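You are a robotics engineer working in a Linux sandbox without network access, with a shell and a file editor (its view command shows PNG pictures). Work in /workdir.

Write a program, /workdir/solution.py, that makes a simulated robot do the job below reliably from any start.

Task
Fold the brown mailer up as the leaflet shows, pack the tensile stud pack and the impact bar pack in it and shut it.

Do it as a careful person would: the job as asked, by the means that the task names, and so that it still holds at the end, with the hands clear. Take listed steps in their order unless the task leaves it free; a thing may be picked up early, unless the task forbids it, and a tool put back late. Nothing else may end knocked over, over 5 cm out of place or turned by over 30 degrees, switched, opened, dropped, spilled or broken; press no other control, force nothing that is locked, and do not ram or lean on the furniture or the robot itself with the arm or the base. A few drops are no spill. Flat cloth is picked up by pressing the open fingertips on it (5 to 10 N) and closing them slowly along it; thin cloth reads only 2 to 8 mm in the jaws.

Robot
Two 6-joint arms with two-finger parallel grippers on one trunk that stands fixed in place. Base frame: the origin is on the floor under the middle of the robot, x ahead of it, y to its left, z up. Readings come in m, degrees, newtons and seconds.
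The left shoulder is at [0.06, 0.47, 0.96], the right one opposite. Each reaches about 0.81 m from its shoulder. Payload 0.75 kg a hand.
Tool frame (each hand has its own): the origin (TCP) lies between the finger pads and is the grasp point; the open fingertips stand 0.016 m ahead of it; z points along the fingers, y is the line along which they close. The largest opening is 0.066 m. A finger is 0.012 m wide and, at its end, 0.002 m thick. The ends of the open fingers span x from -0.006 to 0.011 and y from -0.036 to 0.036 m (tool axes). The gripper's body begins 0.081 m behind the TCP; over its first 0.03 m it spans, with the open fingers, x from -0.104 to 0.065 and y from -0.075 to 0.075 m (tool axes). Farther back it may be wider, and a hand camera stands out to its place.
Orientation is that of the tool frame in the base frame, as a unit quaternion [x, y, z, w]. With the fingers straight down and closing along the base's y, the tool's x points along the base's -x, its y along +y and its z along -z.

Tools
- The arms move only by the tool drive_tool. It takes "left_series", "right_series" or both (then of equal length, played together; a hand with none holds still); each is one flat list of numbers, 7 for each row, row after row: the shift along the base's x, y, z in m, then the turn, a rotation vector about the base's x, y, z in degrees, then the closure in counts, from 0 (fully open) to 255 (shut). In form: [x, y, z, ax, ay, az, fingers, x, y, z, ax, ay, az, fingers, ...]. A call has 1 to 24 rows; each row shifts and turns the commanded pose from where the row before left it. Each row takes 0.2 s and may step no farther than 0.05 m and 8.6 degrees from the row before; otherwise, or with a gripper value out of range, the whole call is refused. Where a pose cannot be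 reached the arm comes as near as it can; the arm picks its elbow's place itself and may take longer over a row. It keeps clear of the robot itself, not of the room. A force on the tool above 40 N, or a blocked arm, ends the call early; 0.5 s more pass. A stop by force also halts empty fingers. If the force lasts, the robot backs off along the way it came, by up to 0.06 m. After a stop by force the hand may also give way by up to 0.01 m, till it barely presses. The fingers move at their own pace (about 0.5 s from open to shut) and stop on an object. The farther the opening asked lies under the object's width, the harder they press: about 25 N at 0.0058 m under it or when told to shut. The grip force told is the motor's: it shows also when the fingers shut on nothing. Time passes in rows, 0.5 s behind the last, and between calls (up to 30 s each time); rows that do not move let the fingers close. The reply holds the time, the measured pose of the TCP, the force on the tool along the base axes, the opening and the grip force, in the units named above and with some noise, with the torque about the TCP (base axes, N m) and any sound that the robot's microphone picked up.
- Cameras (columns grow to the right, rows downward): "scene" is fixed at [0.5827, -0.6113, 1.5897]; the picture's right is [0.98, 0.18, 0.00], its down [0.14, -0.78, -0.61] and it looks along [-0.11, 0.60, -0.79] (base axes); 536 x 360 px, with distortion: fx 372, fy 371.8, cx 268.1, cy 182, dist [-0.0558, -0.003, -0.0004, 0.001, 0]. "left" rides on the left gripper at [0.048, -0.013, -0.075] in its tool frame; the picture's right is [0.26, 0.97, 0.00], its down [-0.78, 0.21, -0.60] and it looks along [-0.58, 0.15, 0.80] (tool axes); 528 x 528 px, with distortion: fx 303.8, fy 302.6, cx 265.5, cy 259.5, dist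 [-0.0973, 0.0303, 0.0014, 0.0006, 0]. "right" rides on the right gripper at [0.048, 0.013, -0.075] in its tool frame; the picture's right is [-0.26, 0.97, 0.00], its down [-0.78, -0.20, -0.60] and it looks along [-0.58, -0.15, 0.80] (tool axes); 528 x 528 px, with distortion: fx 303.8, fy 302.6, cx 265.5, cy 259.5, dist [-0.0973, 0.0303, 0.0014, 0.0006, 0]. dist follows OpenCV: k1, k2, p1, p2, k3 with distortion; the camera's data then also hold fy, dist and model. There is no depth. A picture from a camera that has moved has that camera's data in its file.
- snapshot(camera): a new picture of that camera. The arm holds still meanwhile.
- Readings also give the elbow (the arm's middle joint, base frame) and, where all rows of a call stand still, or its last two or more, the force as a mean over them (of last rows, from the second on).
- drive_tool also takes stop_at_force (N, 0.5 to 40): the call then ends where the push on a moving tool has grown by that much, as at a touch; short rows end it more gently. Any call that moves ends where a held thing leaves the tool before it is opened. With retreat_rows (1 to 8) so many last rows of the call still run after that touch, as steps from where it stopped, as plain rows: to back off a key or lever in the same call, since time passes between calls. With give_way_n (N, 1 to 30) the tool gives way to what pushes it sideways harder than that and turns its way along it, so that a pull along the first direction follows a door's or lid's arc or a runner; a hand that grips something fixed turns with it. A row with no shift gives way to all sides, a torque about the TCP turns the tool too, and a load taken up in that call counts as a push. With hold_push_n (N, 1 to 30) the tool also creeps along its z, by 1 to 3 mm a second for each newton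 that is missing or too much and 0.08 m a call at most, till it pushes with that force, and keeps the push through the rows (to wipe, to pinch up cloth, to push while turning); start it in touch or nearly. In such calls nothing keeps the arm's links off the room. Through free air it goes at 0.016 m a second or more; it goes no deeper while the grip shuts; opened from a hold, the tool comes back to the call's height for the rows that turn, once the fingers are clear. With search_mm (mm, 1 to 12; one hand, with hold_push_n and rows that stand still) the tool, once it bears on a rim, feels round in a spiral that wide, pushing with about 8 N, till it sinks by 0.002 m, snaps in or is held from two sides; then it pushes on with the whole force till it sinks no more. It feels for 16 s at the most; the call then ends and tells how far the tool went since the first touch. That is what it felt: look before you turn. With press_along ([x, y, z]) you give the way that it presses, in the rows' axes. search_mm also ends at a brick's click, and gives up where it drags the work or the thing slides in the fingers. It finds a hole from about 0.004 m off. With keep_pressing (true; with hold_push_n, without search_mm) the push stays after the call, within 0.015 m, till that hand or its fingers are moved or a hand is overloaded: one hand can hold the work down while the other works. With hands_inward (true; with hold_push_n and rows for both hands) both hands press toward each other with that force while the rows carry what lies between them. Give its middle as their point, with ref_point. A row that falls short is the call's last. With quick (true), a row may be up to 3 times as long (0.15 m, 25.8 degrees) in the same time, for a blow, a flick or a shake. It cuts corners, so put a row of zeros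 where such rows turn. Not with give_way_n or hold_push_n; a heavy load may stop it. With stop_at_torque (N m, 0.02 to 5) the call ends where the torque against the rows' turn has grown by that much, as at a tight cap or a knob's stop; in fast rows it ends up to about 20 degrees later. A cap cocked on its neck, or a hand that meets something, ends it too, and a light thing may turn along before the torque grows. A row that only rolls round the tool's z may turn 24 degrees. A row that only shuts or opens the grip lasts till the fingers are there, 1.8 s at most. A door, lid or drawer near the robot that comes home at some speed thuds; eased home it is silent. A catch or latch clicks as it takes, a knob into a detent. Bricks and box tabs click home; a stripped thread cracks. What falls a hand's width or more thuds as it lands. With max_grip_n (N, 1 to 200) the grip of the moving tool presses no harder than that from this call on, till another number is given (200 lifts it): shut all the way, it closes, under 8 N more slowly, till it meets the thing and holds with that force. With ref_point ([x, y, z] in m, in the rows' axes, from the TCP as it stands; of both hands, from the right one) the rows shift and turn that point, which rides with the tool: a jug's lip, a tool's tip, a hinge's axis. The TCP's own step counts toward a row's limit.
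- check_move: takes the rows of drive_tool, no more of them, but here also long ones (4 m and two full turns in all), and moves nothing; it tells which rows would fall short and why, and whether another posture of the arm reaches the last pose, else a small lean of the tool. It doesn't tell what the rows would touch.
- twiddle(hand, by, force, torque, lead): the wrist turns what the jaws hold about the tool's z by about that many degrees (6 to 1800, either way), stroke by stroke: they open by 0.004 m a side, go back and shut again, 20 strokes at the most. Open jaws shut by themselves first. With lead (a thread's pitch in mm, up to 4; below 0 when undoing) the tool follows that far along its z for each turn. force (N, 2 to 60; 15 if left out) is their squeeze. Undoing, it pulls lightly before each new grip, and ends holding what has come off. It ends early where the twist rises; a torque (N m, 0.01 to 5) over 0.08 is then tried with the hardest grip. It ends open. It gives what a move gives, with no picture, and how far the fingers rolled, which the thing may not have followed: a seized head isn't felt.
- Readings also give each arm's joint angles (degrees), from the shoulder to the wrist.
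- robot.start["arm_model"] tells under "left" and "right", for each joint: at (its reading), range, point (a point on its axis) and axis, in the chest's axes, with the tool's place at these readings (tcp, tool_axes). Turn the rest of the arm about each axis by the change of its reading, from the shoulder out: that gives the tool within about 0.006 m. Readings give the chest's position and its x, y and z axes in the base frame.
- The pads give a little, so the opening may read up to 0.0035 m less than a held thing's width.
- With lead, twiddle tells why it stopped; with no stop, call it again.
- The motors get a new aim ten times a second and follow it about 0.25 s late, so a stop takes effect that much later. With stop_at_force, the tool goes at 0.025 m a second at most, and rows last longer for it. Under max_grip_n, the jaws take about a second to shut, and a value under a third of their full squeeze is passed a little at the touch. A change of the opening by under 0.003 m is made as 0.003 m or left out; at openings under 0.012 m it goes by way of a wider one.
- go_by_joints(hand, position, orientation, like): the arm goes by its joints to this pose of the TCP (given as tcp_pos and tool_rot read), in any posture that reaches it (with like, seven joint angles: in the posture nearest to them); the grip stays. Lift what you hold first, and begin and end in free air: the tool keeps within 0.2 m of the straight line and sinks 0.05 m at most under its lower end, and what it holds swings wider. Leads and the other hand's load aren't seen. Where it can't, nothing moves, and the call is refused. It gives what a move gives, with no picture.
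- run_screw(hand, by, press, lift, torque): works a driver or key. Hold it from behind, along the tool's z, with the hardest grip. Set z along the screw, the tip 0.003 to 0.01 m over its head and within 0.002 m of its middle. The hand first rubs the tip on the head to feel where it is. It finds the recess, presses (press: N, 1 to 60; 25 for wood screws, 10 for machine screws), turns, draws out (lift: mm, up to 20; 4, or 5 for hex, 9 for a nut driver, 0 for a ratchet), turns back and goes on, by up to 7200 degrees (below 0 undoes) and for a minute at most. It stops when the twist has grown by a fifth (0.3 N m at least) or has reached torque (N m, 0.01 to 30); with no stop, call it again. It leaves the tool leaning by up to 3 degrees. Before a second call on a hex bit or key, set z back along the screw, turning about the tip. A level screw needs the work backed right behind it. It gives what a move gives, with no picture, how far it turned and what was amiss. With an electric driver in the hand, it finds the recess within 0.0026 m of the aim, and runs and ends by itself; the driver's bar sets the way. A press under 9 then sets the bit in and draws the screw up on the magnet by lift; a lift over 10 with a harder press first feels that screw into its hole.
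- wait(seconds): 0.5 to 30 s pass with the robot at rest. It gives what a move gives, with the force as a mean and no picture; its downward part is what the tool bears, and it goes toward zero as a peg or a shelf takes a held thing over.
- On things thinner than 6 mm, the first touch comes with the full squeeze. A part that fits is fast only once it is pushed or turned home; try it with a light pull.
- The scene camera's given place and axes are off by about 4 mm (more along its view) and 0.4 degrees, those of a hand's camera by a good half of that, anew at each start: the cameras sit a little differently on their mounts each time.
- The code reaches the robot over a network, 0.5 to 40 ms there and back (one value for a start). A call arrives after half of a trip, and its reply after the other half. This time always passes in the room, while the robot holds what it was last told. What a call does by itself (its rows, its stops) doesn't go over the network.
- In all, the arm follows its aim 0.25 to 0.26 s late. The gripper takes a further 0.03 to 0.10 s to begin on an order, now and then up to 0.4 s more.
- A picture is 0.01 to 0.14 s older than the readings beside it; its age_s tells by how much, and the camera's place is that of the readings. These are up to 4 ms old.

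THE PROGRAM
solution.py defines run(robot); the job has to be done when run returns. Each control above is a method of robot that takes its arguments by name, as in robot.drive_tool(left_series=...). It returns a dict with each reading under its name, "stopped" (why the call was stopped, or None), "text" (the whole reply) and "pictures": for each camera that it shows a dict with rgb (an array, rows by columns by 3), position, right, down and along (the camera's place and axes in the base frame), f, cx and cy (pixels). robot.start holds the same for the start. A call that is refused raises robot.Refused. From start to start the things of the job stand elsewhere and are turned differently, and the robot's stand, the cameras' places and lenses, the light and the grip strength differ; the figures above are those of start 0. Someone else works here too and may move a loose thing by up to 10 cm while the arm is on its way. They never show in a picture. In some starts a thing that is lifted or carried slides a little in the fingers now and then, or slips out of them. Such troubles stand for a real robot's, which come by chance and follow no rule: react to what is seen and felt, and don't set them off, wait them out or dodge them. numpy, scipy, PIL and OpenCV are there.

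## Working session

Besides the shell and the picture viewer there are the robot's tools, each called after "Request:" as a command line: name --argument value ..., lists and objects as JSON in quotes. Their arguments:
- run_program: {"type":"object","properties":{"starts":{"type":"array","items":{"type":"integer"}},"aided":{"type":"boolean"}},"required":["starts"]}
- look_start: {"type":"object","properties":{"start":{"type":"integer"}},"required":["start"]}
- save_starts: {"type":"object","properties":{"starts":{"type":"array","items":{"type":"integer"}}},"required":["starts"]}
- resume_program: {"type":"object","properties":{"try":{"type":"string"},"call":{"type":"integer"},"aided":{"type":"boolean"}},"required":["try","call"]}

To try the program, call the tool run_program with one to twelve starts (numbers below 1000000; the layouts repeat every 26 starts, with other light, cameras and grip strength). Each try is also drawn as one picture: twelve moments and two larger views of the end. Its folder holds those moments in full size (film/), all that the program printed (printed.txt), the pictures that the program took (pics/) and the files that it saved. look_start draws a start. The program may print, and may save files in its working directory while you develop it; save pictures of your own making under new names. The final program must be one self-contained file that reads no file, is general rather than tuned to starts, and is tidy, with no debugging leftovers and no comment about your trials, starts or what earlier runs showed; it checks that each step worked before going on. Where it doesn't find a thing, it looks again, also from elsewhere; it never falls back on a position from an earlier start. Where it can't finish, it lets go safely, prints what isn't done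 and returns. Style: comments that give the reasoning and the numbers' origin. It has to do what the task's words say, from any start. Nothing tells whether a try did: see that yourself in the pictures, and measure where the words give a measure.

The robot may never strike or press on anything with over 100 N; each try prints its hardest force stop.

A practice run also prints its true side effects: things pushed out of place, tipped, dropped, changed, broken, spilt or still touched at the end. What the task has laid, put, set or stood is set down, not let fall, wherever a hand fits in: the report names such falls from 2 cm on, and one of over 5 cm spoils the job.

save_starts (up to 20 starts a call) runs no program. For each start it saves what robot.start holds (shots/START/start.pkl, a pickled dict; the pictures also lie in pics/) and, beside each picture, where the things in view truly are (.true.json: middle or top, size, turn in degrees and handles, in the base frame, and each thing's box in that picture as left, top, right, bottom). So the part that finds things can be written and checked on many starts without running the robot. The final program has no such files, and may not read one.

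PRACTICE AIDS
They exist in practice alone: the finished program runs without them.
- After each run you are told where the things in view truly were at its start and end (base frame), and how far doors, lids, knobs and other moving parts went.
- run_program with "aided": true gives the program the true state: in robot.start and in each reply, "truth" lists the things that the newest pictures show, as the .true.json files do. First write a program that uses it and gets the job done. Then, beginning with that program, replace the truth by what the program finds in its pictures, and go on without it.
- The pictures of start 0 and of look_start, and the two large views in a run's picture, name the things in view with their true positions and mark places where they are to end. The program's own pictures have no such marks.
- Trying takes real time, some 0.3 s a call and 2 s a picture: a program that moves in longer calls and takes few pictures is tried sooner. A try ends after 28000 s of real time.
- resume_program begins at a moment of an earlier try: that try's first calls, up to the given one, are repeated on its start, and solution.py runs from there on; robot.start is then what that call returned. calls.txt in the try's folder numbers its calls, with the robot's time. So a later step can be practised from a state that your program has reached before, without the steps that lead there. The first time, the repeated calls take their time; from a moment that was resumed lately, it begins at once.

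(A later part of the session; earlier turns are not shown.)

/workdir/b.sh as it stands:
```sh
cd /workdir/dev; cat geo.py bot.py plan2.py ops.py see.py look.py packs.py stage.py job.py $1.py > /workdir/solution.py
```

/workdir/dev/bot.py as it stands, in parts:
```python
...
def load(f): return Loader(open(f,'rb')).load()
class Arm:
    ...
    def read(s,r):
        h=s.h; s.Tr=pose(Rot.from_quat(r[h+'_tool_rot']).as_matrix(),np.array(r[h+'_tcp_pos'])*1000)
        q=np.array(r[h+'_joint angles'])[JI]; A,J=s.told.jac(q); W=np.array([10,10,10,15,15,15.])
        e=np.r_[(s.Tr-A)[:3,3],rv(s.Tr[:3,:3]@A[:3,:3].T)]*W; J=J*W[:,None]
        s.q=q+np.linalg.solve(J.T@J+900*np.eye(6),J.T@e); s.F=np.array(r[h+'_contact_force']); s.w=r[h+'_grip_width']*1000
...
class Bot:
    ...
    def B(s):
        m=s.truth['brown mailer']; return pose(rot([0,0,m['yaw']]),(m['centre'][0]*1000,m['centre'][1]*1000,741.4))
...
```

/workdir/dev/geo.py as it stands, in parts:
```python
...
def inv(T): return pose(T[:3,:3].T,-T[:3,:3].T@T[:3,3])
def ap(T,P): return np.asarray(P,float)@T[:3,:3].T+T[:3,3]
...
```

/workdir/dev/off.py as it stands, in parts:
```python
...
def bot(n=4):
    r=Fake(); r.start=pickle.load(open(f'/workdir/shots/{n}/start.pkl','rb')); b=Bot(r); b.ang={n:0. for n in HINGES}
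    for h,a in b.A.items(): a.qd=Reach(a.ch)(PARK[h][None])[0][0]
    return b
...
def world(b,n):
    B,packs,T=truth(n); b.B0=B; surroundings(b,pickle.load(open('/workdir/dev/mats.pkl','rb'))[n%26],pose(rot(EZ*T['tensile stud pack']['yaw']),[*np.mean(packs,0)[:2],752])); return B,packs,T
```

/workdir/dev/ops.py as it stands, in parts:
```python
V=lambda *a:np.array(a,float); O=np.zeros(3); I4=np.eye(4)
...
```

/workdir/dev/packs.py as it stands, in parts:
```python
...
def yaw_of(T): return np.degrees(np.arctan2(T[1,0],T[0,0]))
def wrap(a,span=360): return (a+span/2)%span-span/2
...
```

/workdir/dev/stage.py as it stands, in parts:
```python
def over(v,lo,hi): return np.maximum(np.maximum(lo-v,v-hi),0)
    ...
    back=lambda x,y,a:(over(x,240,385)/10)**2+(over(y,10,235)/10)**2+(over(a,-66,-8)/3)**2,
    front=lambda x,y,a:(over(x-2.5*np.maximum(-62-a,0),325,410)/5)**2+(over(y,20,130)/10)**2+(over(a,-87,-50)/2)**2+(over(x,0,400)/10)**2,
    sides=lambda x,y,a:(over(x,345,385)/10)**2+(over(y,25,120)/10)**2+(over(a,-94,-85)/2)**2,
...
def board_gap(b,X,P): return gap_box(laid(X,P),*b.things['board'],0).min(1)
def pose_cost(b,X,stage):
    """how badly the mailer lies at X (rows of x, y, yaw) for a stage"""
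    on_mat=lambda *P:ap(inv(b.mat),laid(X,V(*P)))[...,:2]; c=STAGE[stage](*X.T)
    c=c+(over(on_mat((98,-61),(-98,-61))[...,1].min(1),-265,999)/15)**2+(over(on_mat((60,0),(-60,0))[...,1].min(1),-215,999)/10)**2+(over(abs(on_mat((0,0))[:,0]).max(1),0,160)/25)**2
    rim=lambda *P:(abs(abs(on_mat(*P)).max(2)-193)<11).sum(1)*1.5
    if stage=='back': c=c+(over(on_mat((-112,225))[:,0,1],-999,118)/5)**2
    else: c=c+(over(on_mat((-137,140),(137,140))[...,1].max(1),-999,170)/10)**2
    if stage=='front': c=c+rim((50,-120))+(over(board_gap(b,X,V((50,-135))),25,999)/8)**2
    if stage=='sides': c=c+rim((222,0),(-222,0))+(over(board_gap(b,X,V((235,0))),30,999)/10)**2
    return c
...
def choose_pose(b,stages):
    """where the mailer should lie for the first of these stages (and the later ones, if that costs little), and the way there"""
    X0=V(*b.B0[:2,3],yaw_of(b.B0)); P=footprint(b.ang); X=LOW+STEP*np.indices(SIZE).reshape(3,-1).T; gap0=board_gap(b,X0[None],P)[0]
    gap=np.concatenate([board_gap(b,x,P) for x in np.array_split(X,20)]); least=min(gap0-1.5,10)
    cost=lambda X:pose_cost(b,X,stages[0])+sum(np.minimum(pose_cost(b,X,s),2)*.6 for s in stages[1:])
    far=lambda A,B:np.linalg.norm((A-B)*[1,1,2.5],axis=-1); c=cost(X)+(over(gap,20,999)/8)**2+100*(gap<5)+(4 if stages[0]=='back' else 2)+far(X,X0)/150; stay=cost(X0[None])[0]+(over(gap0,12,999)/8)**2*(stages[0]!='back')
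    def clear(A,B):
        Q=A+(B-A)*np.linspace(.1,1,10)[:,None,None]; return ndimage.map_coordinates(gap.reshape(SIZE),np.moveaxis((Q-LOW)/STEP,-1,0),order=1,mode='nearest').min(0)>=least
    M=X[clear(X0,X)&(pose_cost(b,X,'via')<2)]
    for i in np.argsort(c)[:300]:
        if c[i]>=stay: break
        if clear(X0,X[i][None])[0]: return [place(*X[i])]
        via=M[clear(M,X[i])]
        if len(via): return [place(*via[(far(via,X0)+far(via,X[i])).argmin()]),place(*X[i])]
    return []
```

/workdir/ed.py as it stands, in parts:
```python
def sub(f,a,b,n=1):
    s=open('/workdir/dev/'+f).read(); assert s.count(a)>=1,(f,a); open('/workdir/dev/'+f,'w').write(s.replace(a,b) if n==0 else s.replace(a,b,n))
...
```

```bash
cd /workdir; cat dev/see.py dev/look.py dev/packs.py
```

```text
def border(poly,step,hole=False):
    """points along a polygon's sides, and their outward normals"""
    poly=np.asarray(poly,float); sg=np.sign(cv2.contourArea(poly.astype(np.float32),True))*(-1 if hole else 1); out=[]
    for a,b in zip(poly,np.roll(poly,-1,0)):
        t=unit(b-a); k=max(1,round(np.linalg.norm(b-a)/step)); out+=[(*(a+(b-a)*(i+.5)/k),0,sg*t[1],-sg*t[0],0) for i in range(k)]
    return np.array(out)
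def blank_outline():
    E=[np.c_[e,np.full(len(e),i)] for i,p in enumerate(PANELS.values()) for e in[border(p['poly'],5)]]+[np.c_[e,np.zeros(len(e))] for p in SLOTS for e in[border(p,5,True)]]; E=np.vstack(E)
    E=E[~((abs(E[:,0])>221)&(abs(abs(E[:,1])-32.5)<15))]; return E[:,:3],E[:,3:6],E[:,6].astype(int)
OUTLINE=blank_outline(); SHEET=np.full((700,700),-1,np.int32)
for i_,p_ in [*enumerate(p['poly'] for p in PANELS.values()),*((-1,p) for p in SLOTS)]: cv2.fillPoly(SHEET,[np.round(p_+350).astype(np.int32)],i_)
def lineage(n): return [] if n=='base' else [n]+lineage(PANELS[n]['parent'])
MOVES=np.array([[h in lineage(n) for h in HINGES] for n in NAMES])
def first_hit(T,eye,D):
    """the nearest panel along each ray, and the multiple of D at which it is met"""
    o=np.einsum('pji,pj->pi',T[:,:3,:3],eye-T[:,:3,3]); d=D@T[:,:3,:3]; t=-o[:,2:]/np.where(abs(d[...,2])<1e-9,1e-9,d[...,2]); uv=np.clip(o[:,None,:2]+t[...,None]*d[...,:2]+350.5,0,699).astype(int)
    t=np.where((t>0)&(SHEET[uv[...,1],uv[...,0]]==np.arange(len(T))[:,None]),t,np.inf); return t.argmin(0),t.min(0)
def finger_mask(cam,mount,w):
    """the pixels that the hand's own fingers leave free"""
    m=np.ones((528,528),np.uint8); E=np.array([(x,y,z) for z,xs,t in((17,(-1,10.5),3),(-12,(-13,16),14),(-48,(-28,24),28),(-75,(-28,24),28)) for x in xs for y in(-1,t)])
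    P=(E[:,None,None]+(E-E[:,None])[:,:,None]*np.linspace(0,1,9)[:,None]).reshape(-1,3)+EY*w/2
    for sy in(1,-1):
        Q=ap(inv(mount),P*(1,sy,1)); Q=Q[Q[:,2]>.5*np.hypot(Q[:,0],Q[:,1])]; cv2.fillConvexPoly(m,cv2.convexHull(cam.px(ap(cam.T,Q)).astype(np.int32)),0)
    return cv2.erode(m,np.ones((15,15),np.uint8))
def hue_of(C,tint): return C@tint/(C.mean(-1)+8)
class Outline:
    def likeness(s,inside,outside): return (hue_of(inside,s.tint)-hue_of(outside,s.tint))/s.contrast
class Shape(Outline):
    """a flat rectangle that stands out by its tint, a mix of red, green and blue that is higher inside than outside"""
    hinges=()
    def __init__(s,size,tint,contrast,T=np.eye(4),lift=0.):
        E=border(np.array([(-1,-1),(1,-1),(1,1),(-1,1)])*size[:2]/2,max(2.5,size[1]/20)); s.P=E[:,:3]+EZ*lift; s.N=E[:,3:]; s.T=T; s.tint=np.array(tint,np.float32); s.contrast=contrast; s.ang={}
    def edges(s,cam,only=None): return ap(s.T,s.P),s.N@s.T[:3,:3].T,np.ones(len(s.P),bool),np.zeros((len(s.P),0,3))
class Label(Shape):
    """a pack's white label on its coloured top"""
    def likeness(s,inside,outside): return np.minimum(np.log((inside.min(-1)+8)/(outside.min(-1)+8))/.5,-hue_of(outside,s.tint)/.3)
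class Mailer(Outline):
    hinges=HINGES; tint=np.array([1,-.5,-.5],np.float32); contrast=.16; hidden=()
    def __init__(s,T,ang): s.T=T; s.ang=ang
    def edges(s,cam,only=None):
        """the visible panel edges: points, outward directions square to the line of sight, whether they are on the silhouette, and their motion per degree of each hinge"""
        T=np.array(list(panel_poses(s.T,s.ang).values())); P,N,k=OUTLINE; eye=cam.T[:3,3]
        i=MOVES[k,HINGES.index(only)] if only else ~MOVES[:,[HINGES.index(n) for n in s.hidden]].any(1)[k]; P,N,k=P[i],N[i],k[i]
        R=T[k,:3,:3]; P=np.einsum('nij,nj->ni',R,P)+T[k,:3,3]; N=np.einsum('nij,nj->ni',R,N); up=R[:,:,2]; D=P-eye; far=np.linalg.norm(D,axis=1); out=np.cross(np.cross(N,up),D); out/=np.linalg.norm(out,axis=1)[:,None]+1e-9
        out*=np.sign((out*N).sum(1))[:,None]; gap=np.maximum(3,2.5*far/cam.K[0,0])[:,None]; (a,ta),(c,tc)=first_hit(T,eye,D-out*gap),first_hit(T,eye,D+out*gap); rim=np.isinf(tc)
        alike=abs((T[c,:3,2]*up).sum(1))>.94; ok=(a==k)&np.isfinite(ta)&(rim|(((tc-1)*far>-6)&~(alike&((tc-1)*far<12))))
        P=P+up*np.sign((out*up).sum(1))[:,None]*THICK/2; axis=np.einsum('hij,hj->hi',T[1:,:3,:3],[PANELS[h]['axis'] for h in HINGES]); at=np.array([ap(t,PANELS[h]['at']) for t,h in zip(T[1:],HINGES)])
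        return P[ok],out[ok],rim[ok],np.cross(axis,P[ok,None]-at)*np.radians(MOVES[k[ok]][...,None]*1.)
def smooth(cam):
    if not hasattr(cam,'soft'): cam.soft=cv2.GaussianBlur(cam.rgb.astype(np.float32),(0,0),.7)
    return cam.soft
def in_view(cam,P):
    u=cam.px(P); ok=(u>4).all(-1)&(u<np.array(cam.size)-5).all(-1)&((P-cam.T[:3,3])@cam.T[:3,2]>20)&(P[...,0]>165)
    if cam.free is not None: v=np.clip(u,0,527).astype(int); ok&=cam.free[v[...,1],v[...,0]]>0
    return ok
def sights(shape,cam,only=None):
    """the edges that the camera sees: where, which way is outward in the picture, and pixels outward for each mm of motion"""
    P,N,rim,J=shape.edges(cam,only); ok=in_view(cam,P)
    if len(cam.arms):
        D=P-cam.T[:3,3]; far=np.linalg.norm(D,axis=1)[:,None]; C=cam.arms[:,:3]-cam.T[:3,3]; t=D@C.T/far; ok&=~((t>0)&(t<far)&((C*C).sum(1)-t*t<cam.arms[:,3]**2)).any(1)
    P,N,rim,J=P[ok],N[ok],rim[ok],J[ok]
    if not len(P): return None
    u=cam.px(P); G=np.stack([cam.px(P+e)-u for e in np.eye(3)],1); along=np.cross(N,shape.T[:3,2] if not shape.hinges else P-cam.T[:3,3]); t=np.einsum('ni,nij->nj',along,G); n=t[:,::-1]*(1,-1)/(np.linalg.norm(t,axis=1)[:,None]+1e-9)
    n*=np.sign(np.einsum('ni,nij,nj->n',N,G,n))[:,None]; g=np.einsum('nij,nj->ni',G,n)
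    return dict(u=u,n=n,rim=rim,J=np.c_[g,np.radians(np.cross(P-shape.T[:3,3],g)),np.einsum('nhi,ni->nh',J,g)])
def profiles(shape,cam,span,only=None):
    """looks across each edge, span pixels either way: how much like an edge each place is (0 to 1), and how steep"""
    m=sights(shape,cam,only)
    if m is None: return None
    rim=m['rim'][:,None]; o=np.arange(-span-2.5,span+2.51,.5); C=samp(smooth(cam),m['u'][:,None]+o[:,None]*m['n'][:,None]); L=C.mean(2)+8; tint=C@shape.tint; hue=tint/L
    like=np.where(rim,(hue[:,:-10]-hue[:,10:])/shape.contrast,abs(np.log(L[:,1:-9]/L[:,9:-1]))/.2*(np.minimum(hue[:,:-10],hue[:,10:])>.08))
    steep=np.where(rim,tint[:,4:-6]-tint[:,6:-4],abs(L[:,4:-6]-L[:,6:-4]))/np.maximum(L[:,:-10],L[:,10:])
    return dict(m,o=o[5:-5],like=np.clip(like,0,1),steep=steep)
def matches(shape,cam,span):
    m=profiles(shape,cam,span)
    if m is None: return None
    g=m['steep']*(m['like']>.5); k=(g*(1-.5*(m['o']/span)**2)).argmax(1); i=np.arange(len(k)); j=np.clip(k,1,g.shape[1]-2); a,b,c=(m['steep'][i,j+d] for d in(-1,0,1))
    m['d']=m['o'][j]+.5*np.clip((a-c)/(2*(a-2*b+c)-1e-9),-1,1); m['ok']=g[i,k]>0; return m
def refine(shape,cams,sigma,spans,loose={}):
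    """moves the shape (sigma: spread of x, y, z and the three turns) and its hinges (loose) onto the edges in the pictures; returns the share of edges met"""
    S=np.r_[sigma,[loose.get(h,1e-3) for h in shape.hinges]]+1e-3; x=np.zeros(len(S)); M=[]
    for span in spans:
        M=[m for m in(matches(shape,c,span) for c in cams) if m]
        if not M: shape.count=shape.seen=0; return 0.
        get=lambda k:np.concatenate([m[k] for m in M]); J,d,ok=get('J'),get('d'),get('ok'); w0=ok*np.where(get('rim'),1,.4)/max(1,span/4)**2/4
        dx=np.zeros(len(S))
        for k in range(6):
            w=w0/(1+((d-J@dx)/max(.6,span/(2+k)))**2); H=(J.T*w)@J+np.diag(S**-2); dx=np.linalg.solve(H,(J.T*w)@d-x/S**2)
        x+=dx; shape.T=pose(rot(dx[3:6])@shape.T[:3,:3],shape.T[:3,3]+dx[:3]); shape.ang.update({h:shape.ang[h]+v for h,v in zip(shape.hinges,dx[6:])})
    e=d-J@dx; shape.met=ok&(abs(e)<1.5); shape.M=M; shape.cov=np.linalg.inv(H); shape.spread=np.sqrt(np.diag(shape.cov)); rim=get('rim'); shape.count=(shape.met&rim).sum(); shape.seen=rim.sum(); return shape.count/max(rim.sum(),20)
def support(shape,cams,only=None,span=1.):
    M=[m for m in(profiles(shape,c,span,only) for c in cams) if m]
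    return sum((np.minimum(m['like'],np.clip(m['steep']/np.where(m['rim'],.035,.04)[:,None],0,1)).max(1)-.4).sum() for m in M)
def scan(shape,cams,hinge,lo,hi,step=2.,spread=25.):
    """tries a hinge through a range of angles and keeps the one that the pictures bear out best"""
    t0=shape.ang[hinge]; A=np.arange(lo,hi+.1,step); S=[]
    for t in A: shape.ang[hinge]=t; S.append(support(shape,cams,hinge)-((t-t0)/spread)**2)
    shape.ang[hinge]=A[np.argmax(S)]; return max(S)
def scores(shape,cam,T,margin,most):
    """how well the shape's silhouette, as the camera sees it now, fits the picture at each of the poses T"""
    P,N,rim,_=shape.edges(cam); i=np.where(rim)[0]; i=i[np.linspace(0,len(i)-1,min(most,len(i))).astype(int)]; Q=ap(inv(shape.T),np.stack([P[i]-N[i]*margin,P[i]+N[i]*margin])); S=[]
    for t in np.array_split(T,len(T)//1500+1):
        W=Q.reshape(-1,3)@np.swapaxes(t[:,:3,:3],1,2)+t[:,None,:3,3]; v=samp(smooth(cam),cam.px(W)).reshape(len(t),2,-1,3); ok=in_view(cam,W).reshape(len(t),2,-1).all(1)
        S.append((np.clip(shape.likeness(v[:,0],v[:,1]),-.5,1)*ok).mean(1))
    return np.concatenate(S)
def search(shape,cam,X,margin,most=160):
    """tries the shape at each row (x, y, yaw) of X"""
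    T=np.tile(shape.T,(len(X),1,1)); T[:,:3,:3]=spin(EZ,X[:,2]); T[:,:2,3]=X[:,:2]; S=scores(shape,cam,T,margin,most); shape.T=T[S.argmax()]; return S.max()
def grid(*R): return np.stack(np.meshgrid(*[np.arange(*r) for r in R]),-1).reshape(-1,len(R)).astype(float)
def flat(xy,yaw=3.): return (xy,xy,0,0,0,yaw)
def flat_blank(T): return Mailer(T.copy(),dict.fromkeys(HINGES,0.))
def near(T,xy,step,turn,dturn): return grid((-xy,xy+.1,step),(-xy,xy+.1,step),(-turn,turn+.1,dturn))+(*T[:2,3],yaw_of(T))
def sight_blank(cam,B):
    """the flat blank as a camera of uncertain aim sees it"""
    turns=grid((-10.5,11,1.5),(-10.5,11,1.5),(-12,13,3)); R=Rot.from_rotvec(turns@cam.T[:3,:3].T,degrees=True).as_matrix(); eye=cam.T[:3,3]
    T=np.tile(B,(len(R),1,1)); T[:,:3,:3]=R@B[:3,:3]; T[:,:3,3]=eye+R@(B[:3,3]-eye); S=scores(flat_blank(B),cam,T,8,140)
    for _ in range(4):
        i=S.argmax(); M=flat_blank(T[i]); M.cam=cam; S[(abs(turns-turns[i])<(3.1,3.1,6.1)).all(1)]=-1
        if refine(M,[cam],(20,20,20,4,4,4),(18,12,9,6,4,3,2,2))>.7 and M.count>60: return M
SIGMA=np.r_[1,1,1,3,3,3,2.5,2.5,2.5,.25,.25,.25,4,4,3,.35,.35]
def calibrate(arms,views,B,spread=(30,30,10,3)):
    """joint offsets, camera mounts and stands of both arms, and the blank's pose, that agree best with all the views"""
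    W=[np.linalg.inv(np.linalg.cholesky(M.cov[:6,:6]+np.diag([.4,.4,.4,.1,.1,.1])**2)) for M in views]; n=len(SIGMA)
    def unpack(x): return {h:(v[:6],pose(rot(v[9:12]),v[6:9])@arms[h].HE,pose(p=v[12:15])@about(SH[h],(*v[15:],0))) for h,v in zip(HANDS,(x[:n],x[n:2*n]))},pose(rot(EZ*x[-1])@B[:3,:3],B[:3,3]+x[-4:-1])
    def misfit(x):
        A,X=unpack(x); out=[]
        for M,w in zip(views,W):
            h=M.cam.name; off,mount,stand=A[h]; T=M.cam.T@inv(stand@arms[h].told.fk(M.cam.q+off)@mount)@X; out.append(w@np.r_[(T-M.T)[:3,3],rv(T[:3,:3]@M.T[:3,:3].T)])
        return np.r_[np.concatenate(out),x/np.r_[SIGMA,SIGMA,spread]]
    x=least_squares(misfit,np.zeros(2*n+4),loss='soft_l1',f_scale=2.).x; return *unpack(x),np.linalg.norm(misfit(x)[:6*len(views)].reshape(-1,6),axis=1)
VIEWS=all_orientations(66,11,30); USE_TRUTH=True; RECORD=True
def view_poses(b,h,target,far,floor=80,avoid=None):
    """tool poses from which the camera sees the target in the part of its picture that the fingers leave free, with joint angles and cost"""
    a=b.A[h]; T=np.concatenate([At(target,VIEWS,pt=ap(a.HE,unit((0,-.3,1))*d)).T for d in far]); T=T[T[:,2,3]>b.B0[2,3]+floor]
    m,q,k=margins(b,h,T,66,card(b.B0,b.ang),avoid=avoid,keep=np.zeros(len(T))); m['body']=np.minimum(m['body'],m['finger'])-20; return T[k],q,penalty(m)
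def view_cost(b,cam,focus):
    """how uncertain this view leaves the mailer's pose and the hinges in focus"""
    m=sights(Mailer(b.B0,b.ang),cam)
    if m is None: return 99.
    J=m['J'][:,[0,1,5]+[6+HINGES.index(n) for n in focus]]; var=np.diag(np.linalg.inv((J.T*np.where(m['rim'],1,.2)/9)@J+np.eye(J.shape[1])/25)); return np.log1p(var/np.r_[.3,.3,.05,[.5]*len(focus)])@np.r_[1,1,1,[3]*len(focus)]
def home(b,h,focus=()):
    """the hand waits on its own side, jaws open, looking at the mailer"""
    a=b.A[h]; T,q,c=view_poses(b,h,ap(b.B0,(0,25,35)),(300,370),110); c=c+np.linalg.norm(T[:,:3,3]-PARK[h][:3,3],axis=1)/40+(abs(q-a.qd)*[1,1,1,1,1,.7]).max(1)/50; eyes=(T@a.HE)[:,:3,3]; picks=[]; left=c.copy()
    for _ in range(12):
        i=left.argmin(); picks.append((c[i]+view_cost(b,b.eye(h,T[i]),focus),i)); left[np.linalg.norm(eyes-eyes[i],axis=1)<50]+=3; left[i]=np.inf
    travel(b,h,T[min(picks)[1]],66)
def track(M,cams,ranges={},loose={},slack=10):
    """fits the mailer to the pictures; the hinges in ranges may be anywhere within theirs"""
    M.hidden=list(ranges); refine(M,cams,flat(slack,slack/3),(9,6,4,3),loose); M.hidden=[]
    for n in HINGES:
        if n in ranges: scan(M,cams,n,*ranges[n])
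    return refine(M,cams,flat(3,1),(4,3,2,2),{**loose,**dict.fromkeys(ranges,5.)})
def glance(b,h):
    """makes sure that the mailer still lies where it was seen"""
    cams=[b.snap(h),b.snap('scene')]; M=Mailer(b.B0.copy(),dict(b.ang)); share=refine(M,cams,flat(4,1.5),(5,3,2),dict.fromkeys(HINGES,1.)); D=inv(b.B0)@M.T
    log(b.n,'glance %.2f'%share,M.count,M.seen,D[:2,3].round(1),round(yaw_of(D),1)); need(M.seen<40 or (share>.3 and np.linalg.norm(D[:2,3])<5 and abs(yaw_of(D))<2.5))
def look(b,hands=HANDS,move=True,slack=10,**ranges):
    if move:
        for h in hands: home(b,h,list(ranges))
    b.take(b.r.wait(seconds=.5)); cams=[b.snap(c) for c in(*hands,'scene')]; M=Mailer(b.B0.copy(),dict(b.ang))
    loose={n:2. for n in HINGES if not(n[-1] in b.latched and n[:4]!='wing')}
    if RECORD: dump((cams,b.B0,b.ang,ranges,loose,slack,b.truth and b.B(),b.true),f'look_{b.n}.pkl')
    if slack>10: search(M,cams[-1],near(M.T,slack,6,slack*.6,3),6)
    share=track(M,cams,ranges,loose)
    if share<.35:
        log('lost',round(share,2)); M=Mailer(b.B0.copy(),dict(b.ang)); search(M,cams[-1],near(M.T,130,8,48,4),7); share=track(M,cams,ranges,loose)
    if b.truth: D=inv(b.B())@M.T; log(b.n,'look %.2f'%share,M.count,'err',D[:2,3].round(1),round(yaw_of(D),1),{n:(round(b.true[n]),round(M.ang[n]-b.true[n])) for n in HINGES if n in ranges or abs(M.ang[n]-b.true[n])>2})
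    else: log(b.n,'look %.2f'%share,M.count,M.T[:2,3].round(1),round(yaw_of(M.T),1),{n:round(M.ang[n]) for n in HINGES if n in ranges or abs(M.ang[n]-b.ang[n])>2})
    if b.truth and USE_TRUTH:
        b.ang=dict(b.true); b.B0=M.T if np.linalg.norm(D[:2,3])<3 and abs(yaw_of(D))<1.2 else b.B()
    else: b.B0,b.ang=M.T,M.ang
def find_blank(cam,z):
    M=flat_blank(pose(rot(-45*EZ),(330,100,z))); score=search(M,cam,grid((190,480,11),(-60,330,11),(-130,50,4)),9); return M.T if score>.4 and refine(M,[cam],flat(20),(5,3,2,2))>.4 else None
def find_surroundings(b,cam):
    z=b.B0[2,3]; mat=Shape(V(400,400),(-.5,1,-.5),.12,pose(p=(0,0,z-1.4))); search(mat,cam,near(b.B0,200,10,0,1)*[1,1,0]+[0,0,-45],9,80); search(mat,cam,near(mat.T,20,5,15,3),7,80); refine(mat,[cam],flat(20),(4,3,2))
    board=Shape(V(150,200),(1,-.5,-.5),.16,pose(p=(0,0,z+6.6))); X=grid((350,830,9),(-420,170,9),(0,180,6)); score=search(board,cam,X[ap(inv(mat.T),X*[1,1,0])[:,0]>220],8,60); refine(board,[cam],flat(20),(4,3,2))
    surroundings(b,mat.T,board.T@pose(p=EZ*4)); log('mat',mat.T[:2,3].round(),round(yaw_of(mat.T)),'board %.2f'%score,board.T[:2,3].round(),round(yaw_of(board.T)))
def calibration_views(b,h,n=9):
    """views that differ as much as they can in the joints' angles, in a handy order"""
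    T,q,c=view_poses(b,h,ap(b.B0,(-30 if h=='left' else 30,30,0)),(200,260,320),65); c=c+(over(abs(q[:,3]),0,100)+over(q[:,2],0,138)+over(q[:,1],-12,99))/3; D=(T@b.A[h].HE)[:,:3,3]-b.B0[:3,3]; c=c+over(D[:,2]/np.linalg.norm(D,axis=1),.45,1)*50+over(T[:,0,3],190,999)/5; ok=c<c.min()+3; T,q=T[ok],q[ok]; u=q/[25,20,25,40,30,80]; gap=np.linalg.norm(u-u.mean(0),axis=1); picks=[]
    while len(picks)<n and gap.max()>0:
        i=gap.argmax(); m=sights(flat_blank(b.B0),b.eye(h,T[i])); d=np.linalg.norm(u-u[i],axis=1)
        if m and len(m['u'])>130: picks.append(i); gap=np.minimum(gap,d)
        else: gap[d<.4]=0
    at=b.A[h].qd
    while picks: i=min(picks,key=lambda i:abs(q[i]-at).max()); picks.remove(i); at=q[i]; yield T[i]
def survey(b):
    b.B0=place(330,100,-45); b.sync('left'); b.sync('right'); b.go(**PARK)
    for attempt in range(3):
        cam=b.snap('scene'); B=find_blank(cam,b.B0[2,3]); need(B is not None); b.B0=B; find_surroundings(b,cam); views=[]
        for h in HANDS:
            for T in calibration_views(b,h):
                travel(b,h,T,66,60); b.take(b.r.wait(seconds=.5)); M=sight_blank(b.snap(h),B)
                if M: views.append(M)
            travel(b,h,PARK[h],66,60)
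        cam=b.snap('scene'); M=flat_blank(B); share=refine(M,[cam],flat(3,1),(3,2)); log('views',len(views),'unmoved %.2f'%share,(M.T-B)[:2,3])
        if share>.4 and np.linalg.norm((M.T-B)[:2,3])<3 and all(sum(v.cam.name==h for v in views)>5 for h in HANDS): break
    else: raise Stop()
    known=b.truth and USE_TRUTH; fit,X,e=calibrate(b.A,views,b.B(),(.1,.1,.1,.05)) if known else calibrate(b.A,views,B)
    if e.max()>6: fit,X,e=calibrate(b.A,[v for v,x in zip(views,e) if x<6],X,*[(.1,.1,.1,.05)]*bool(known))
    log('cal',np.sort(e)[[len(e)//2,-2,-1]].round(1),X[:3,3].round(1),round(yaw_of(X),1))
    if RECORD: dump((views,b.A,B,b.truth and b.B()),'cal.pkl')
    for h,a in b.A.items(): a.off,a.HE,stand=fit[h]; a.ch=a.told.moved(stand); log('  ',h,a.off.round(1),(ap(stand,SH[h])-SH[h]).round(1),rv(stand[:3,:3]).round(1))
    b.B0=X; refine(M,[cam],(10,10,10,.4,.4,1),(3,2,2)); b.scene=X@inv(M.T)@b.scene; cam.T=b.scene@cam.T0; find_surroundings(b,cam)
KINDS={'tensile stud pack':(V(110,42,17),V(95,32),(1,-1,0)),'impact bar pack':(V(62,48,17),V(51,38),(1,0,-1))}; PADS=V(4.5,0,11)
class Pack:
    def __init__(s,name,T): s.name=name; s.size=KINDS[name][0]; s.T=T; s.seen=False
    def label(s,T=None): return Label(*KINDS[s.name][1:],.3,(s.T if T is None else T).copy(),8.5)
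    @property
    def points(s): return np.stack(np.meshgrid(*[np.linspace(-d/2,d/2,int(d/9)+2) for d in s.size]),-1).reshape(-1,3)
    @property
    def cloud(s): return ap(s.T,s.points)
    @property
    def solid(s): return s.T,s.size/2
def yaw_of(T): return np.degrees(np.arctan2(T[1,0],T[0,0]))
def wrap(a,span=360): return (a+span/2)%span-span/2
LEANS=range(-50,51,5)
def grasp_turn(l,t,f): return rot(EX*t)@rot(EY*l)@frame(-EZ,EY*f)
def standing(b): return [v for k,v in b.things.items() if k!='board']
def carry_way(b,pack,goal,via,high):
    """pick the pack, carry it level at the height high by way of via, and set it on goal; poses are in the base frame"""
    d=wrap(yaw_of(goal)-yaw_of(pack.T),180); C=[((l,t,f),d+k) for l in LEANS for t in(-8,-4,0,4,8) for f in(1,-1) for k in(-180,0,180) if abs(d+k)<200]; w=pack.size[1]
    A=rot(EZ*yaw_of(pack.T)); R0=np.array([A@grasp_turn(*g) for g,_ in C]); R1=np.array([A@grasp_turn(g[0],0,g[2]) for g,_ in C]); turn=np.array([t for _,t in C])
    l,t=np.array([g[:2] for g,_ in C]).T; cost=(l/25)**2+(t/4)**2+(turn/150)**2
    def at(p,R,w,**k): return At(p,R,w,PADS,B=I4,things=standing(b),**k)
    p=pack.T[:3,3]+np.outer(abs(t)/8,EZ*1.5)-EZ*.5; q=goal[:3,3]-EZ*.5; up=lambda p,z:p*[1,1,0]+EZ*z; R2=spin(EZ,turn)@R1
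    S=[at(p,R0,66,back=75),at(p,R0,66,back=30),at(p,R0,66,cost=cost),at(p+EZ*min(25,high-pack.T[2,3]),R0,w)]
    S+=[at(up(p+(via-p)*u,high),spin(EZ,turn*max(u-.2,0)/.8)@R1,w) for u in(.2,.4,.6,.8,1)]
    return S+[at(up(q,high),R2,w),at(q+EZ*8,R2,w),at(q,R2,w+7),at(q+EZ*24,R2,w+7)]
def drag_way(b,pack,to):
    p=pack.T[:3,3]+EZ*pack.size[2]/2; q=V(*to,p[2]); i=ANY[:,2,2]<-np.cos(np.radians(55))
    at=lambda p,**k:At(p,ANY[i],n=-EZ,B=I4,things=standing(b),cost=(1+ANY[i,2,2])*4,**k); return [at(p,back=60),at(p+EZ*10),at(p),at(q),at(q+EZ*50)]
def grasp_costs(b,p,yaw,things,tilts=(0,)):
    """cost of each lean and flip of the grasp, for packs lying at these places"""
    G=np.array([grasp_turn(l,t,f) for l in LEANS for f in(1,-1) for t in tilts]); R=spin(EZ,np.asarray(yaw,float))[:,None]@G; T=np.tile(I4,(*R.shape[:2],1,1)); T[...,:3,:3]=R; T[...,:3,3]=p[:,None]-R@PADS+EZ*10
    T=T.reshape(-1,4,4); c=np.full(len(T),999.); i=np.where(Reach(b.R.ch)(T)[3]>15)[0]
    if len(i): c[i]=penalty(margins(b,'right',T[i],66,(),(),(),None,things)[0])
    return (c.reshape(len(p),-1,len(tilts))+(np.array(tilts)/4)**2).min(2)+np.repeat((np.array(LEANS)/35)**2,2)
def free_places(b,pack,p,yaw,solids):
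    """which of these places have room for the pack, wholly on the board or wholly off it, and its height there"""
    C=pack.points; C=C[C[:,2]>5]; C=C@np.swapaxes(spin(EZ,np.asarray(yaw,float)),1,2)+p[:,None]; tall=lambda T,h:gap_box(C,T,h+EZ*99,0).min(1)
    on=(abs(ap(inv(b.board),p)[:,:2])<V(75,100)-20).all(1); ok=on|(tall(b.board,V(75,100,0))>8); m=ap(inv(b.mat),p)
    return ok&(m[:,1]>-205)&(m[:,1]<100)&np.all([tall(*s)>0 for s in solids],0),np.where(on,756.5,np.where((abs(m[:,:2])<200).all(1),748.5,746.5))
def box_solids(b): return [(b.B0,V(100,63,60)),(b.B0@pose(rot(EX*(b.ang['back']+b.ang['lid'])),[0,62,59])@pose(p=[0,86,0]),V(137,86,2))]
def regrasp_place(b,pack,goal,other,keep=()):
    """a place that the pack can be carried to, and from which it can be carried on to goal"""
    p=np.array([(x,y,752.) for x in range(280,561,20) for y in range(-380,-59,20)]); p=p[np.linalg.norm((p-SH['right'])[:,:2],axis=1)<620]; yaw=np.tile(np.arange(0,180,20.),len(p)); p=np.repeat(p,9,0)
    ok,z=free_places(b,pack,p,yaw,[(b.B0,V(125,85,0)),*[(o.T,o.size/2+22) for o in other],*keep]); p[:,2]=z; p,yaw=p[ok],yaw[ok]
    if not len(p): return []
    c=np.concatenate([grasp_costs(b,p[i],yaw[i],box_solids(b)) for i in np.array_split(np.arange(len(p)),len(p)//150+1)]); c0=grasp_costs(b,pack.T[None,:3,3],[yaw_of(pack.T)],box_solids(b),(-8,-4,0,4,8))[0]
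    both=lambda u:np.minimum((c+u).min(1),(c+u[::-1]).min(1)); total=both(c0)+np.minimum(both(goal),40)+np.linalg.norm(p-pack.T[:3,3],axis=1)/60
    return [pose(rot(EZ*yaw[i]),p[i]) for i in np.argsort(total)[:6] if total[i]<130]
def goal_costs(b,pack,goal,other):
    R=np.array([rot(EZ*yaw_of(goal))@grasp_turn(l,0,f) for l in LEANS for f in(1,-1)]); T=At(goal[:3,3],R,pt=PADS).T
    return penalty(margins(b,'right',T,pack.size[1]+7,np.vstack([card(b.B0,b.ang),*[o.cloud for o in other]]),(),(),None,())[0])
def drag_goal(b,pack,other):
    """where to drag a pack that lies too far out, and what a grasp costs there"""
    D=np.array([r*hor(a) for r in range(20,151,10) for a in range(0,360,15)]); p=pack.T[:3,3]+D; yaw=np.full(len(D),yaw_of(pack.T)); ok,z=free_places(b,pack,p,yaw,[(b.B0,V(140,90,0))]); ok&=abs(z-p[:,2])<5
    for o in other:
        for u in np.linspace(.15,1,7): ok&=gap_box(pack.cloud+u*D[:,None],o.T,o.size/2+EZ*20,0).min(1)>6
    reach=np.linalg.norm((p-SH['right'])[:,:2],axis=1); c=np.minimum(grasp_costs(b,p,yaw,box_solids(b)).min(1),200)+np.linalg.norm(D,axis=1)/30+over(reach,0,570)/8+999*~ok; i=c.argmin(); return p[i],c[i]
def choose_move(b,pack,goal,other):
    """the next thing to do so that the pack gets to its goal in the box"""
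    s=Hand(b,'right')
    def try_carry(P,G,via,high,rest):
        W=s.plan(carry_way(b,P,G,via,high),same=True,strict=False,avoid=(),extra=[o.cloud for o in rest]); return W if b.last<70 else None
    def aside(P,wish,rest,keep=()):
        for G in regrasp_place(b,P,wish,rest,keep):
            W=try_carry(P,G,G[:3,3],max(G[2,3],P.T[2,3])+24,rest)
            if W: return 'aside',P,W,G
    W=try_carry(pack,goal,ap(b.B0,[190,-20,0]),b.B0[2,3]+85,other)
    if W: return 'in',pack,W,goal
    wish=goal_costs(b,pack,goal,other); move=aside(pack,wish-wish.min(),other)
    if move: return move
    to,c=drag_goal(b,pack,other); best,c0=drag_goal(b,pack,())
    if c>c0+25:
        lane=[(pose(pack.T[:3,:3],p),pack.size/2+15) for p in np.linspace(pack.T[:3,3],best,5)]; move=aside(other[0],np.zeros(2*len(LEANS)),[pack],lane)
        if move: return move
    return 'drag',pack,s.plan(drag_way(b,pack,to[:2]),same=True,strict=False,avoid=(),extra=[o.cloud for o in other]),pose(pack.T[:3,:3],to)
```

```bash
cd /workdir; cat /tmp/m1.py /tmp/t2.py dev/off.py ed.py lg.sh sum.sh; python3 -c "
import pickle,numpy as np
m=pickle.load(open('dev/mats.pkl','rb'));print(type(m))"
```

```text
exec(open('/workdir/dev/off.py').read())
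import itertools
b=bot(4); Z={n:0. for n in HINGES}; b.ang={**Z,'back':83,'lid':-15}
for x,y,yaw in itertools.product(*eval(sys.argv[1])):
    b.B0=place(x,y,yaw); t=time.time(); c,px,P,H=front_pry(b); c2,sx,W,H2=front_sweep(b,15); print(x,y,yaw,'pry',round(c),px,H[-1].p[:2].round(),'sweep',round(c2),sx,H2[-1].p[:2].round(),'%.0fs'%(time.time()-t),flush=True)
exec(open('/workdir/dev/off.py').read())
for n in map(int,sys.argv[1:]):
    b=bot(n); world(b,n); o=[n]; P=lambda T:(*map(round,T[:2,3]),round(yaw_of(T))); o+=[P(b.B0)]
    for st,ang in(('back',dict(back=83,lid=-12)),('front',dict(front=85)),('sides',dict(fearL=90,fearR=90,bearL=90,bearR=90,outerL=90,outerR=90,topL=90,topR=90,innerL=90,innerR=90,back=89,front=89,lid=-22)),('close',{})):
        o.append('| '+st)
        for k in range(4):
            W=choose_pose(b,STAGES[STAGES.index(st):])
            if not W: break
            if st=='back': X=W[0]; o.append(P(X))
            else: c,h,_,X,low=plan_move(b,W[0]); o.append(f'{h[0]}{c:.0f}{P(X)}'+(str(low) if c>30 else ''))
            b.B0=X
        o.append('c%.0f'%pose_cost(b,V(*b.B0[:2,3],yaw_of(b.B0))[None],st)[0]); b.ang.update(ang)
    print(*o,flush=True)
# offline helper: b = Bot on a saved start without a robot
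import sys,pickle,json,os,time,numpy as np
os.makedirs('/tmp/dry',exist_ok=True); os.chdir('/tmp/dry')
for f in('geo','bot','plan2','ops','see','look','packs','stage','job'): exec(open(f'/workdir/dev/{f}.py').read())
def log(*a): print(*a)
class Fake: pass
def bot(n=4):
    r=Fake(); r.start=pickle.load(open(f'/workdir/shots/{n}/start.pkl','rb')); b=Bot(r); b.ang={n:0. for n in HINGES}
    for h,a in b.A.items(): a.qd=Reach(a.ch)(PARK[h][None])[0][0]
    return b
def show(W):
    for w in W:
        z=-w.R[:,2]; print('   ',w.p.round(),'lean',round(np.degrees(np.arccos(z[2]))),'az',round(np.degrees(np.arctan2(z[1],z[0]))),'camx',w.R[:,0].round(1),'q',w.q.round(),w.low)
def truth(n):
    T={t['name']:t for t in json.load(open(f'/workdir/shots/{n}/pics/000_scene.true.json'))['things']}; m=T['brown mailer']
    return place(m['centre'][0]*1000,m['centre'][1]*1000,m['yaw']),[np.array(T[k]['centre'])*1000 for k in('tensile stud pack','impact bar pack')],T
def cost(b,h,S,**k): plan(b,h,S,'',avoid=(),strict=False,**k); return round(b.last)
def world(b,n):
    B,packs,T=truth(n); b.B0=B; surroundings(b,pickle.load(open('/workdir/dev/mats.pkl','rb'))[n%26],pose(rot(EZ*T['tensile stud pack']['yaw']),[*np.mean(packs,0)[:2],752])); return B,packs,T
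def sub(f,a,b,n=1):
    s=open('/workdir/dev/'+f).read(); assert s.count(a)>=1,(f,a); open('/workdir/dev/'+f,'w').write(s.replace(a,b) if n==0 else s.replace(a,b,n))
def put(f,name,text):
    """replaces the def or class that begins with name (indentation included) by text"""
    L=open('/workdir/dev/'+f).read().split('\n'); i=[k for k,l in enumerate(L) if l.startswith(name)]; assert len(i)==1,(f,name,i); i=i[0]; ind=len(name)-len(name.lstrip()); j=i+1
    while j<len(L) and L[j].strip() and len(L[j])-len(L[j].lstrip())>ind: j+=1
    open('/workdir/dev/'+f,'w').write('\n'.join(L[:i]+(text.strip('\n').split('\n') if text else [])+L[j:]))
# sh lg.sh [dir] : compact log
d=${1:-$(ls -d /workdir/runs/* | tail -1)}; sed 's/ raw [0-9]* [0-9]*//; s/  */ /g; s/\[ /[/g; s/\. / /g; s/\.\]/]/g; s/ w=[0-9]* [lr] tip//' $d/log.txt | cut -c1-${2:-150}
# sum.sh N : one line per step for the last N runs
for d in $(ls -d /workdir/runs/* | tail -${1:-1}); do echo "$(basename $d): $(grep -c . $d/log.txt) lines; last: $(grep -E '^DONE' $d/log.txt | tail -1 | tr -d "',:" | cut -c1-220)"; grep -E '^STOP' $d/log.txt | sed 's/File "[^"]*", //g; s/[^ ]*solution.py", //g' | cut -c1-230; done
<class 'dict'>
```

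```bash
cd /workdir; cat > /tmp/l1.py <<'E'
exec(open('/workdir/dev/off.py').read())
for n in range(26):
    b=bot(n); B,packs,T=world(b,n); M=inv(b.mat)
    print(n,B[:2,3].round(),round(yaw_of(B)),'mat',b.mat[:2,3].round(),round(yaw_of(b.mat)),'base in mat',ap(M,B[:3,3])[:2].round(),'front y',ap(M@B,[[30,-120,0],[80,-120,0]])[:,1].round(),'board in mat',ap(M,b.board[:3,3])[:2].round(),round(wrap(yaw_of(b.board)+45,180)),'board',b.board[:2,3].round())
E
python3 /tmp/l1.py
```

```text
0 [348. 115.] -66 mat [428. 148.] -45 base in mat [-33. -81.] front y [-203. -221.] board in mat [382. -91.] 38 board [ 634. -186.]
1 [301. 149.] -55 mat [358. 219.] -45 base in mat [  9. -89.] front y [-213. -221.] board in mat [375. -85.] 15 board [ 562. -108.]
2 [339. 100.] -67 mat [393. 178.] -45 base in mat [ 16. -93.] front y [-216. -235.] board in mat [ 355. -103.] 3 board [ 572. -146.]
3 [346. 182.] -46 mat [391. 252.] -44 base in mat [ 17. -82.] front y [-203. -204.] board in mat [ 335. -105.] 0 board [558. -57.]
4 [371.  27.] -53 mat [396. 112.] -45 base in mat [ 43. -78.] front y [-201. -208.] board in mat [385. -47.] 28 board [ 634. -194.]
5 [304. 164.] -47 mat [358. 218.] -45 base in mat [  0. -76.] front y [-197. -199.] board in mat [354. -54.] -52 board [568. -72.]
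6 [348.  91.] -61 mat [396. 178.] -44 base in mat [ 27. -96.] front y [-219. -234.] board in mat [344. -24.] -78 board [624. -80.]
7 [298. 138.] -23 mat [359. 219.] -45 base in mat [  14. -101.] front y [-200. -182.] board in mat [378. -59.] 59 board [584. -90.]
8 [317.  75.] -27 mat [394. 115.] -45 base in mat [-27. -82.] front y [-188. -173.] board in mat [394. -63.] -46 board [ 631. -207.]
9 [370.  32.] -33 mat [464. 112.] -45 base in mat [ -10. -123.] front y [-234. -223.] board in mat [380. -97.] 21 board [ 663. -226.]
10 [340.  20.] -8 mat [390. 110.] -45 base in mat [ 28. -99.] front y [-177. -146.] board in mat [375. -24.] -70 board [ 638. -173.]
11 [355. 146.] -78 mat [398. 247.] -45 base in mat [  42. -101.] front y [-218. -245.] board in mat [391. -96.] -24 board [604. -99.]
12 [276.  62.] -38 mat [353. 145.] -45 base in mat [   4. -113.] front y [-228. -222.] board in mat [383. -39.] -62 board [ 595. -156.]
13 [283.  95.] -68 mat [325. 173.] -45 base in mat [ 25. -85.] front y [-207. -227.] board in mat [ 383. -105.] 71 board [ 523. -171.]
14 [352.  89.] -40 mat [396. 185.] -45 base in mat [ 37. -98.] front y [-215. -210.] board in mat [389. -46.] 75 board [ 636. -124.]
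15 [338.  52.] -27 mat [392. 112.] -45 base in mat [  4. -81.] front y [-186. -170.] board in mat [369. -86.] -65 board [ 591. -210.]
16 [270. 146.] -34 mat [322. 252.] -44 base in mat [  37. -112.] front y [-225. -216.] board in mat [353. -83.] 0 board [516. -54.]
17 [334. 153.] -71 mat [396. 246.] -45 base in mat [  22. -109.] front y [-230. -252.] board in mat [384. -86.] -82 board [607. -86.]
18 [246. 156.] -45 mat [282. 218.] -46 base in mat [ 19. -69.] front y [-188. -188.] board in mat [354.  -9.] -82 board [522. -42.]
19 [299.  62.] -43 mat [388. 111.] -45 base in mat [-28. -98.] front y [-216. -215.] board in mat [385. -63.] 58 board [ 615. -207.]
20 [328. 115.] -16 mat [395. 185.] -45 base in mat [  2. -97.] front y [-187. -162.] board in mat [ 347. -113.] 2 board [ 558. -142.]
21 [369. 101.] -62 mat [396. 185.] -45 base in mat [ 40. -78.] front y [-202. -216.] board in mat [395. -43.] 83 board [ 644. -125.]
22 [355.  45.] -29 mat [421. 142.] -44 base in mat [  20. -115.] front y [-223. -210.] board in mat [365. -66.] -33 board [ 636. -160.]
23 [328.  38.] -22 mat [391. 112.] -44 base in mat [  7. -97.] front y [-196. -177.] board in mat [361. -38.] -72 board [ 623. -168.]
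24 [301. 231.] -28 mat [355. 290.] -45 base in mat [  4. -80.] front y [-186. -171.] board in mat [342. -90.] 19 board [534. -15.]
25 [380. 102.] -56 mat [431. 213.] -45 base in mat [  42. -115.] front y [-238. -248.] board in mat [ 347. -101.] 0 board [ 606. -104.]
```

```bash
cd /workdir; export OMP_NUM_THREADS=1; (python3 /tmp/m1.py '((270,300,330,360),(110,140,170,200),(-52,))' > /tmp/a1.txt &) ; timeout 550 python3 /tmp/m1.py '((270,300,330,360),(110,140,170,200),(-62,))' > /tmp/a2.txt; sleep 5; cat /tmp/a1.txt /tmp/a2.txt
```

```text
270 110 -52 pry 21 80 [38. 20.] sweep 46 55 [-5. 28.] 5s
270 140 -52 pry 21 80 [38. 20.] sweep 46 55 [-5. 28.] 5s
270 170 -52 pry 22 80 [38. 20.] sweep 46 55 [-5. 28.] 5s
270 200 -52 pry 24 80 [38. 20.] sweep 49 55 [-5. 28.] 6s
300 110 -52 pry 16 80 [38. 35.] sweep 22 55 [13. 28.] 8s
300 140 -52 pry 16 80 [38. 35.] sweep 23 55 [-5. 28.] 9s
300 170 -52 pry 16 80 [38. 35.] sweep 23 55 [-5. 28.] 9s
300 200 -52 pry 17 80 [38. 35.] sweep 38 78 [-2. 28.] 8s
330 110 -52 pry 13 80 [55.  0.] sweep 20 55 [-5. 28.] 7s
330 140 -52 pry 13 80 [55.  0.] sweep 22 55 [-5. 28.] 8s
330 170 -52 pry 13 80 [55.  0.] sweep 28 55 [-5. 28.] 9s
330 200 -52 pry 14 80 [55. 20.] sweep 69 78 [-2. 28.] 5s
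360 110 -52 pry 13 30 [5. 0.] sweep 20 55 [-5. 28.] 7s
360 140 -52 pry 13 30 [5. 0.] sweep 28 55 [-25.  28.] 8s
270 110 -62 pry 374 80 [55. 20.] sweep 464 78 [-2. 28.] 3s
270 140 -62 pry 376 80 [55. 20.] sweep 465 78 [-2. 28.] 3s
270 170 -62 pry 377 80 [38.  0.] sweep 463 78 [-2. 28.] 3s
270 200 -62 pry 377 80 [38.  0.] sweep 453 78 [18. 28.] 3s
300 110 -62 pry 20 80 [38.  0.] sweep 43 55 [-5. 28.] 4s
300 140 -62 pry 21 80 [38.  0.] sweep 43 55 [-5. 28.] 5s
300 170 -62 pry 22 80 [38. 35.] sweep 42 55 [-5. 28.] 5s
300 200 -62 pry 22 80 [38. 35.] sweep 43 55 [-5. 28.] 6s
330 110 -62 pry 15 55 [30. 20.] sweep 25 55 [-5. 28.] 8s
330 140 -62 pry 15 80 [55. 20.] sweep 24 55 [-5. 28.] 9s
330 170 -62 pry 14 80 [55. 20.] sweep 24 55 [-5. 28.] 9s
330 200 -62 pry 14 80 [55. 20.] sweep 32 55 [-5. 28.] 9s
360 110 -62 pry 14 55 [30.  0.] sweep 23 55 [-5. 28.] 8s
360 140 -62 pry 14 55 [30.  0.] sweep 22 55 [-5. 28.] 8s
360 170 -62 pry 13 55 [30.  0.] sweep 25 55 [-5. 28.] 8s
360 200 -62 pry 13 80 [55.  0.] sweep 54 78 [-2. 28.] 7s
```

```bash
cd /workdir; cat > /tmp/p.py <<'E'
exec(open('/workdir/ed.py').read())
sub('stage.py',"front=lambda x,y,a:(over(x-2.5*np.maximum(-62-a,0),325,410)/5)**2+(over(y,20,130)/10)**2+(over(a,-87,-50)/2)**2+(over(x,0,400)/10)**2,",
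"front=lambda x,y,a:(over(x-1.6*np.maximum(-45-a,0),280,390)/6)**2+(over(y,10,200)/12)**2+(over(a,-64,-38)/3)**2+(over(x+y+3*a,0,344)/15)**2,")
sub('stage.py',"if stage=='front': c=c+rim((50,-120))+(over(board_gap(b,X,V((50,-135))),25,999)/8)**2","if stage=='front': c=c+(over(on_mat((75,-120))[:,0,1],-999,-222)/3)**2+(over(board_gap(b,X,V((80,-135))),25,999)/8)**2")
sub('stage.py',"sum(np.minimum(pose_cost(b,X,s),2)*.6 for s in stages[1:])","sum(np.minimum(pose_cost(b,X,s),12 if s=='front' else 2)*.6 for s in stages[1:])")
sub('stage.py',"(4 if stages[0]=='back' else 2)","2")
E
python3 /tmp/p.py; export OMP_NUM_THREADS=1; (python3 /tmp/t2.py 0 1 2 3 4 5 6 7 8 9 10 11 12 > /tmp/a1.txt &) ; timeout 550 python3 /tmp/t2.py 13 14 15 16 17 18 19 20 21 22 23 24 25 > /tmp/a2.txt; sleep 15; cat /tmp/a1.txt /tmp/a2.txt
```

```text
0 (348, 115, -66) | back (315, 75, -62) c0 | front c0 | sides l1(365, 55, -86) c0 | close c0
1 (301, 149, -55) | back (285, 135, -46) c0 | front c0 | sides l1(365, 55, -90) c0 | close c0
2 (339, 100, -67) | back (315, 75, -58) c0 | front c0 | sides l1(365, 65, -86) c0 | close c0
3 (346, 182, -46) | back (315, 165, -46) c0 | front c0 | sides l1(325, 145, -78) l1(345, 115, -90) c0 | close l1(365, 65, -86) c0
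4 (371, 27, -53) | back (335, 15, -46) c0 | front c0 | sides l1(365, 35, -86) c0 | close c0
5 (304, 164, -47) | back (275, 145, -42) c0 | front c1 | sides l1(275, 135, -50) l1(365, 55, -86) c0 | close c0
6 (348, 91, -61) | back (315, 75, -62) c0 | front c0 | sides l1(365, 55, -86) c0 | close c0
7 (298, 138, -23) | back (285, 135, -38) c0 | front c0 | sides l1(295, 115, -54) l1(365, 55, -86) c0 | close c0
8 (317, 75, -27) | back (295, 55, -38) c0 | front c0 | sides l1(365, 55, -86) c0 | close c0
9 (370, 32, -33) | back c0 | front l4(365, 35, -38) c0 | sides l1(375, 35, -86) c0 | close c0
10 (340, 20, -8) | back (325, 15, -38) c0 | front c0 | sides l1(365, 35, -86) c0 | close c0
11 (355, 146, -78) | back (325, 135, -62) c0 | front c0 | sides l1(365, 65, -86) c0 | close c0
12 (276, 62, -38) | back c0 | front c0 | sides l1(365, 55, -86) c0 | close c0
13 (283, 95, -68) | back (275, 75, -46) c1 | front c1 | sides l3(295, 95, -78) l7(345, 95, -94) c0 | close l1(365, 55, -86) c0
14 (352, 89, -40) | back (335, 85, -38) c0 | front c0 | sides l1(345, 75, -66) l1(365, 55, -86) c0 | close c0
15 (338, 52, -27) | back (315, 25, -38) c0 | front c0 | sides l1(325, 25, -50) l1(365, 35, -86) c0 | close c0
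16 (270, 146, -34) | back (275, 155, -42) c0 | front c2 | sides l6(285, 155, -78) l15(335, 115, -94) c1 | close l1(355, 75, -86) c2
17 (334, 153, -71) | back (315, 135, -62) c0 | front c0 | sides l1(365, 65, -86) c0 | close c0
18 (246, 156, -45) | back (245, 175, -26) c0 | front l38(255, 155, -74){'body': 8} l3(295, 5, -66) c10 | sides r3(305, 75, -86) l6(335, 125, -94) c1 | close l1(335, 75, -90) c8
19 (299, 62, -43) | back (285, 55, -42) c0 | front c0 | sides l1(365, 45, -86) c0 | close c0
20 (328, 115, -16) | back (315, 105, -38) c0 | front c0 | sides l1(345, 85, -70) l1(365, 65, -90) c0 | close c1
21 (369, 101, -62) | back (335, 65, -58) c0 | front c0 | sides l1(365, 55, -86) c0 | close c0
22 (355, 45, -29) | back (345, 55, -38) c0 | front c0 | sides l1(345, 55, -42) l1(365, 55, -86) c0 | close c0
23 (328, 38, -22) | back (315, 25, -38) c0 | front c0 | sides l1(365, 35, -86) c0 | close c0
24 (301, 231, -28) | back (285, 205, -46) c0 | front c0 | sides l1(305, 165, -74) l2(345, 115, -90) c0 | close l1(355, 65, -86) c1
25 (380, 102, -56) | back (365, 115, -50) c0 | front c0 | sides l1(365, 85, -78) l1(365, 65, -86) c0 | close c0
```

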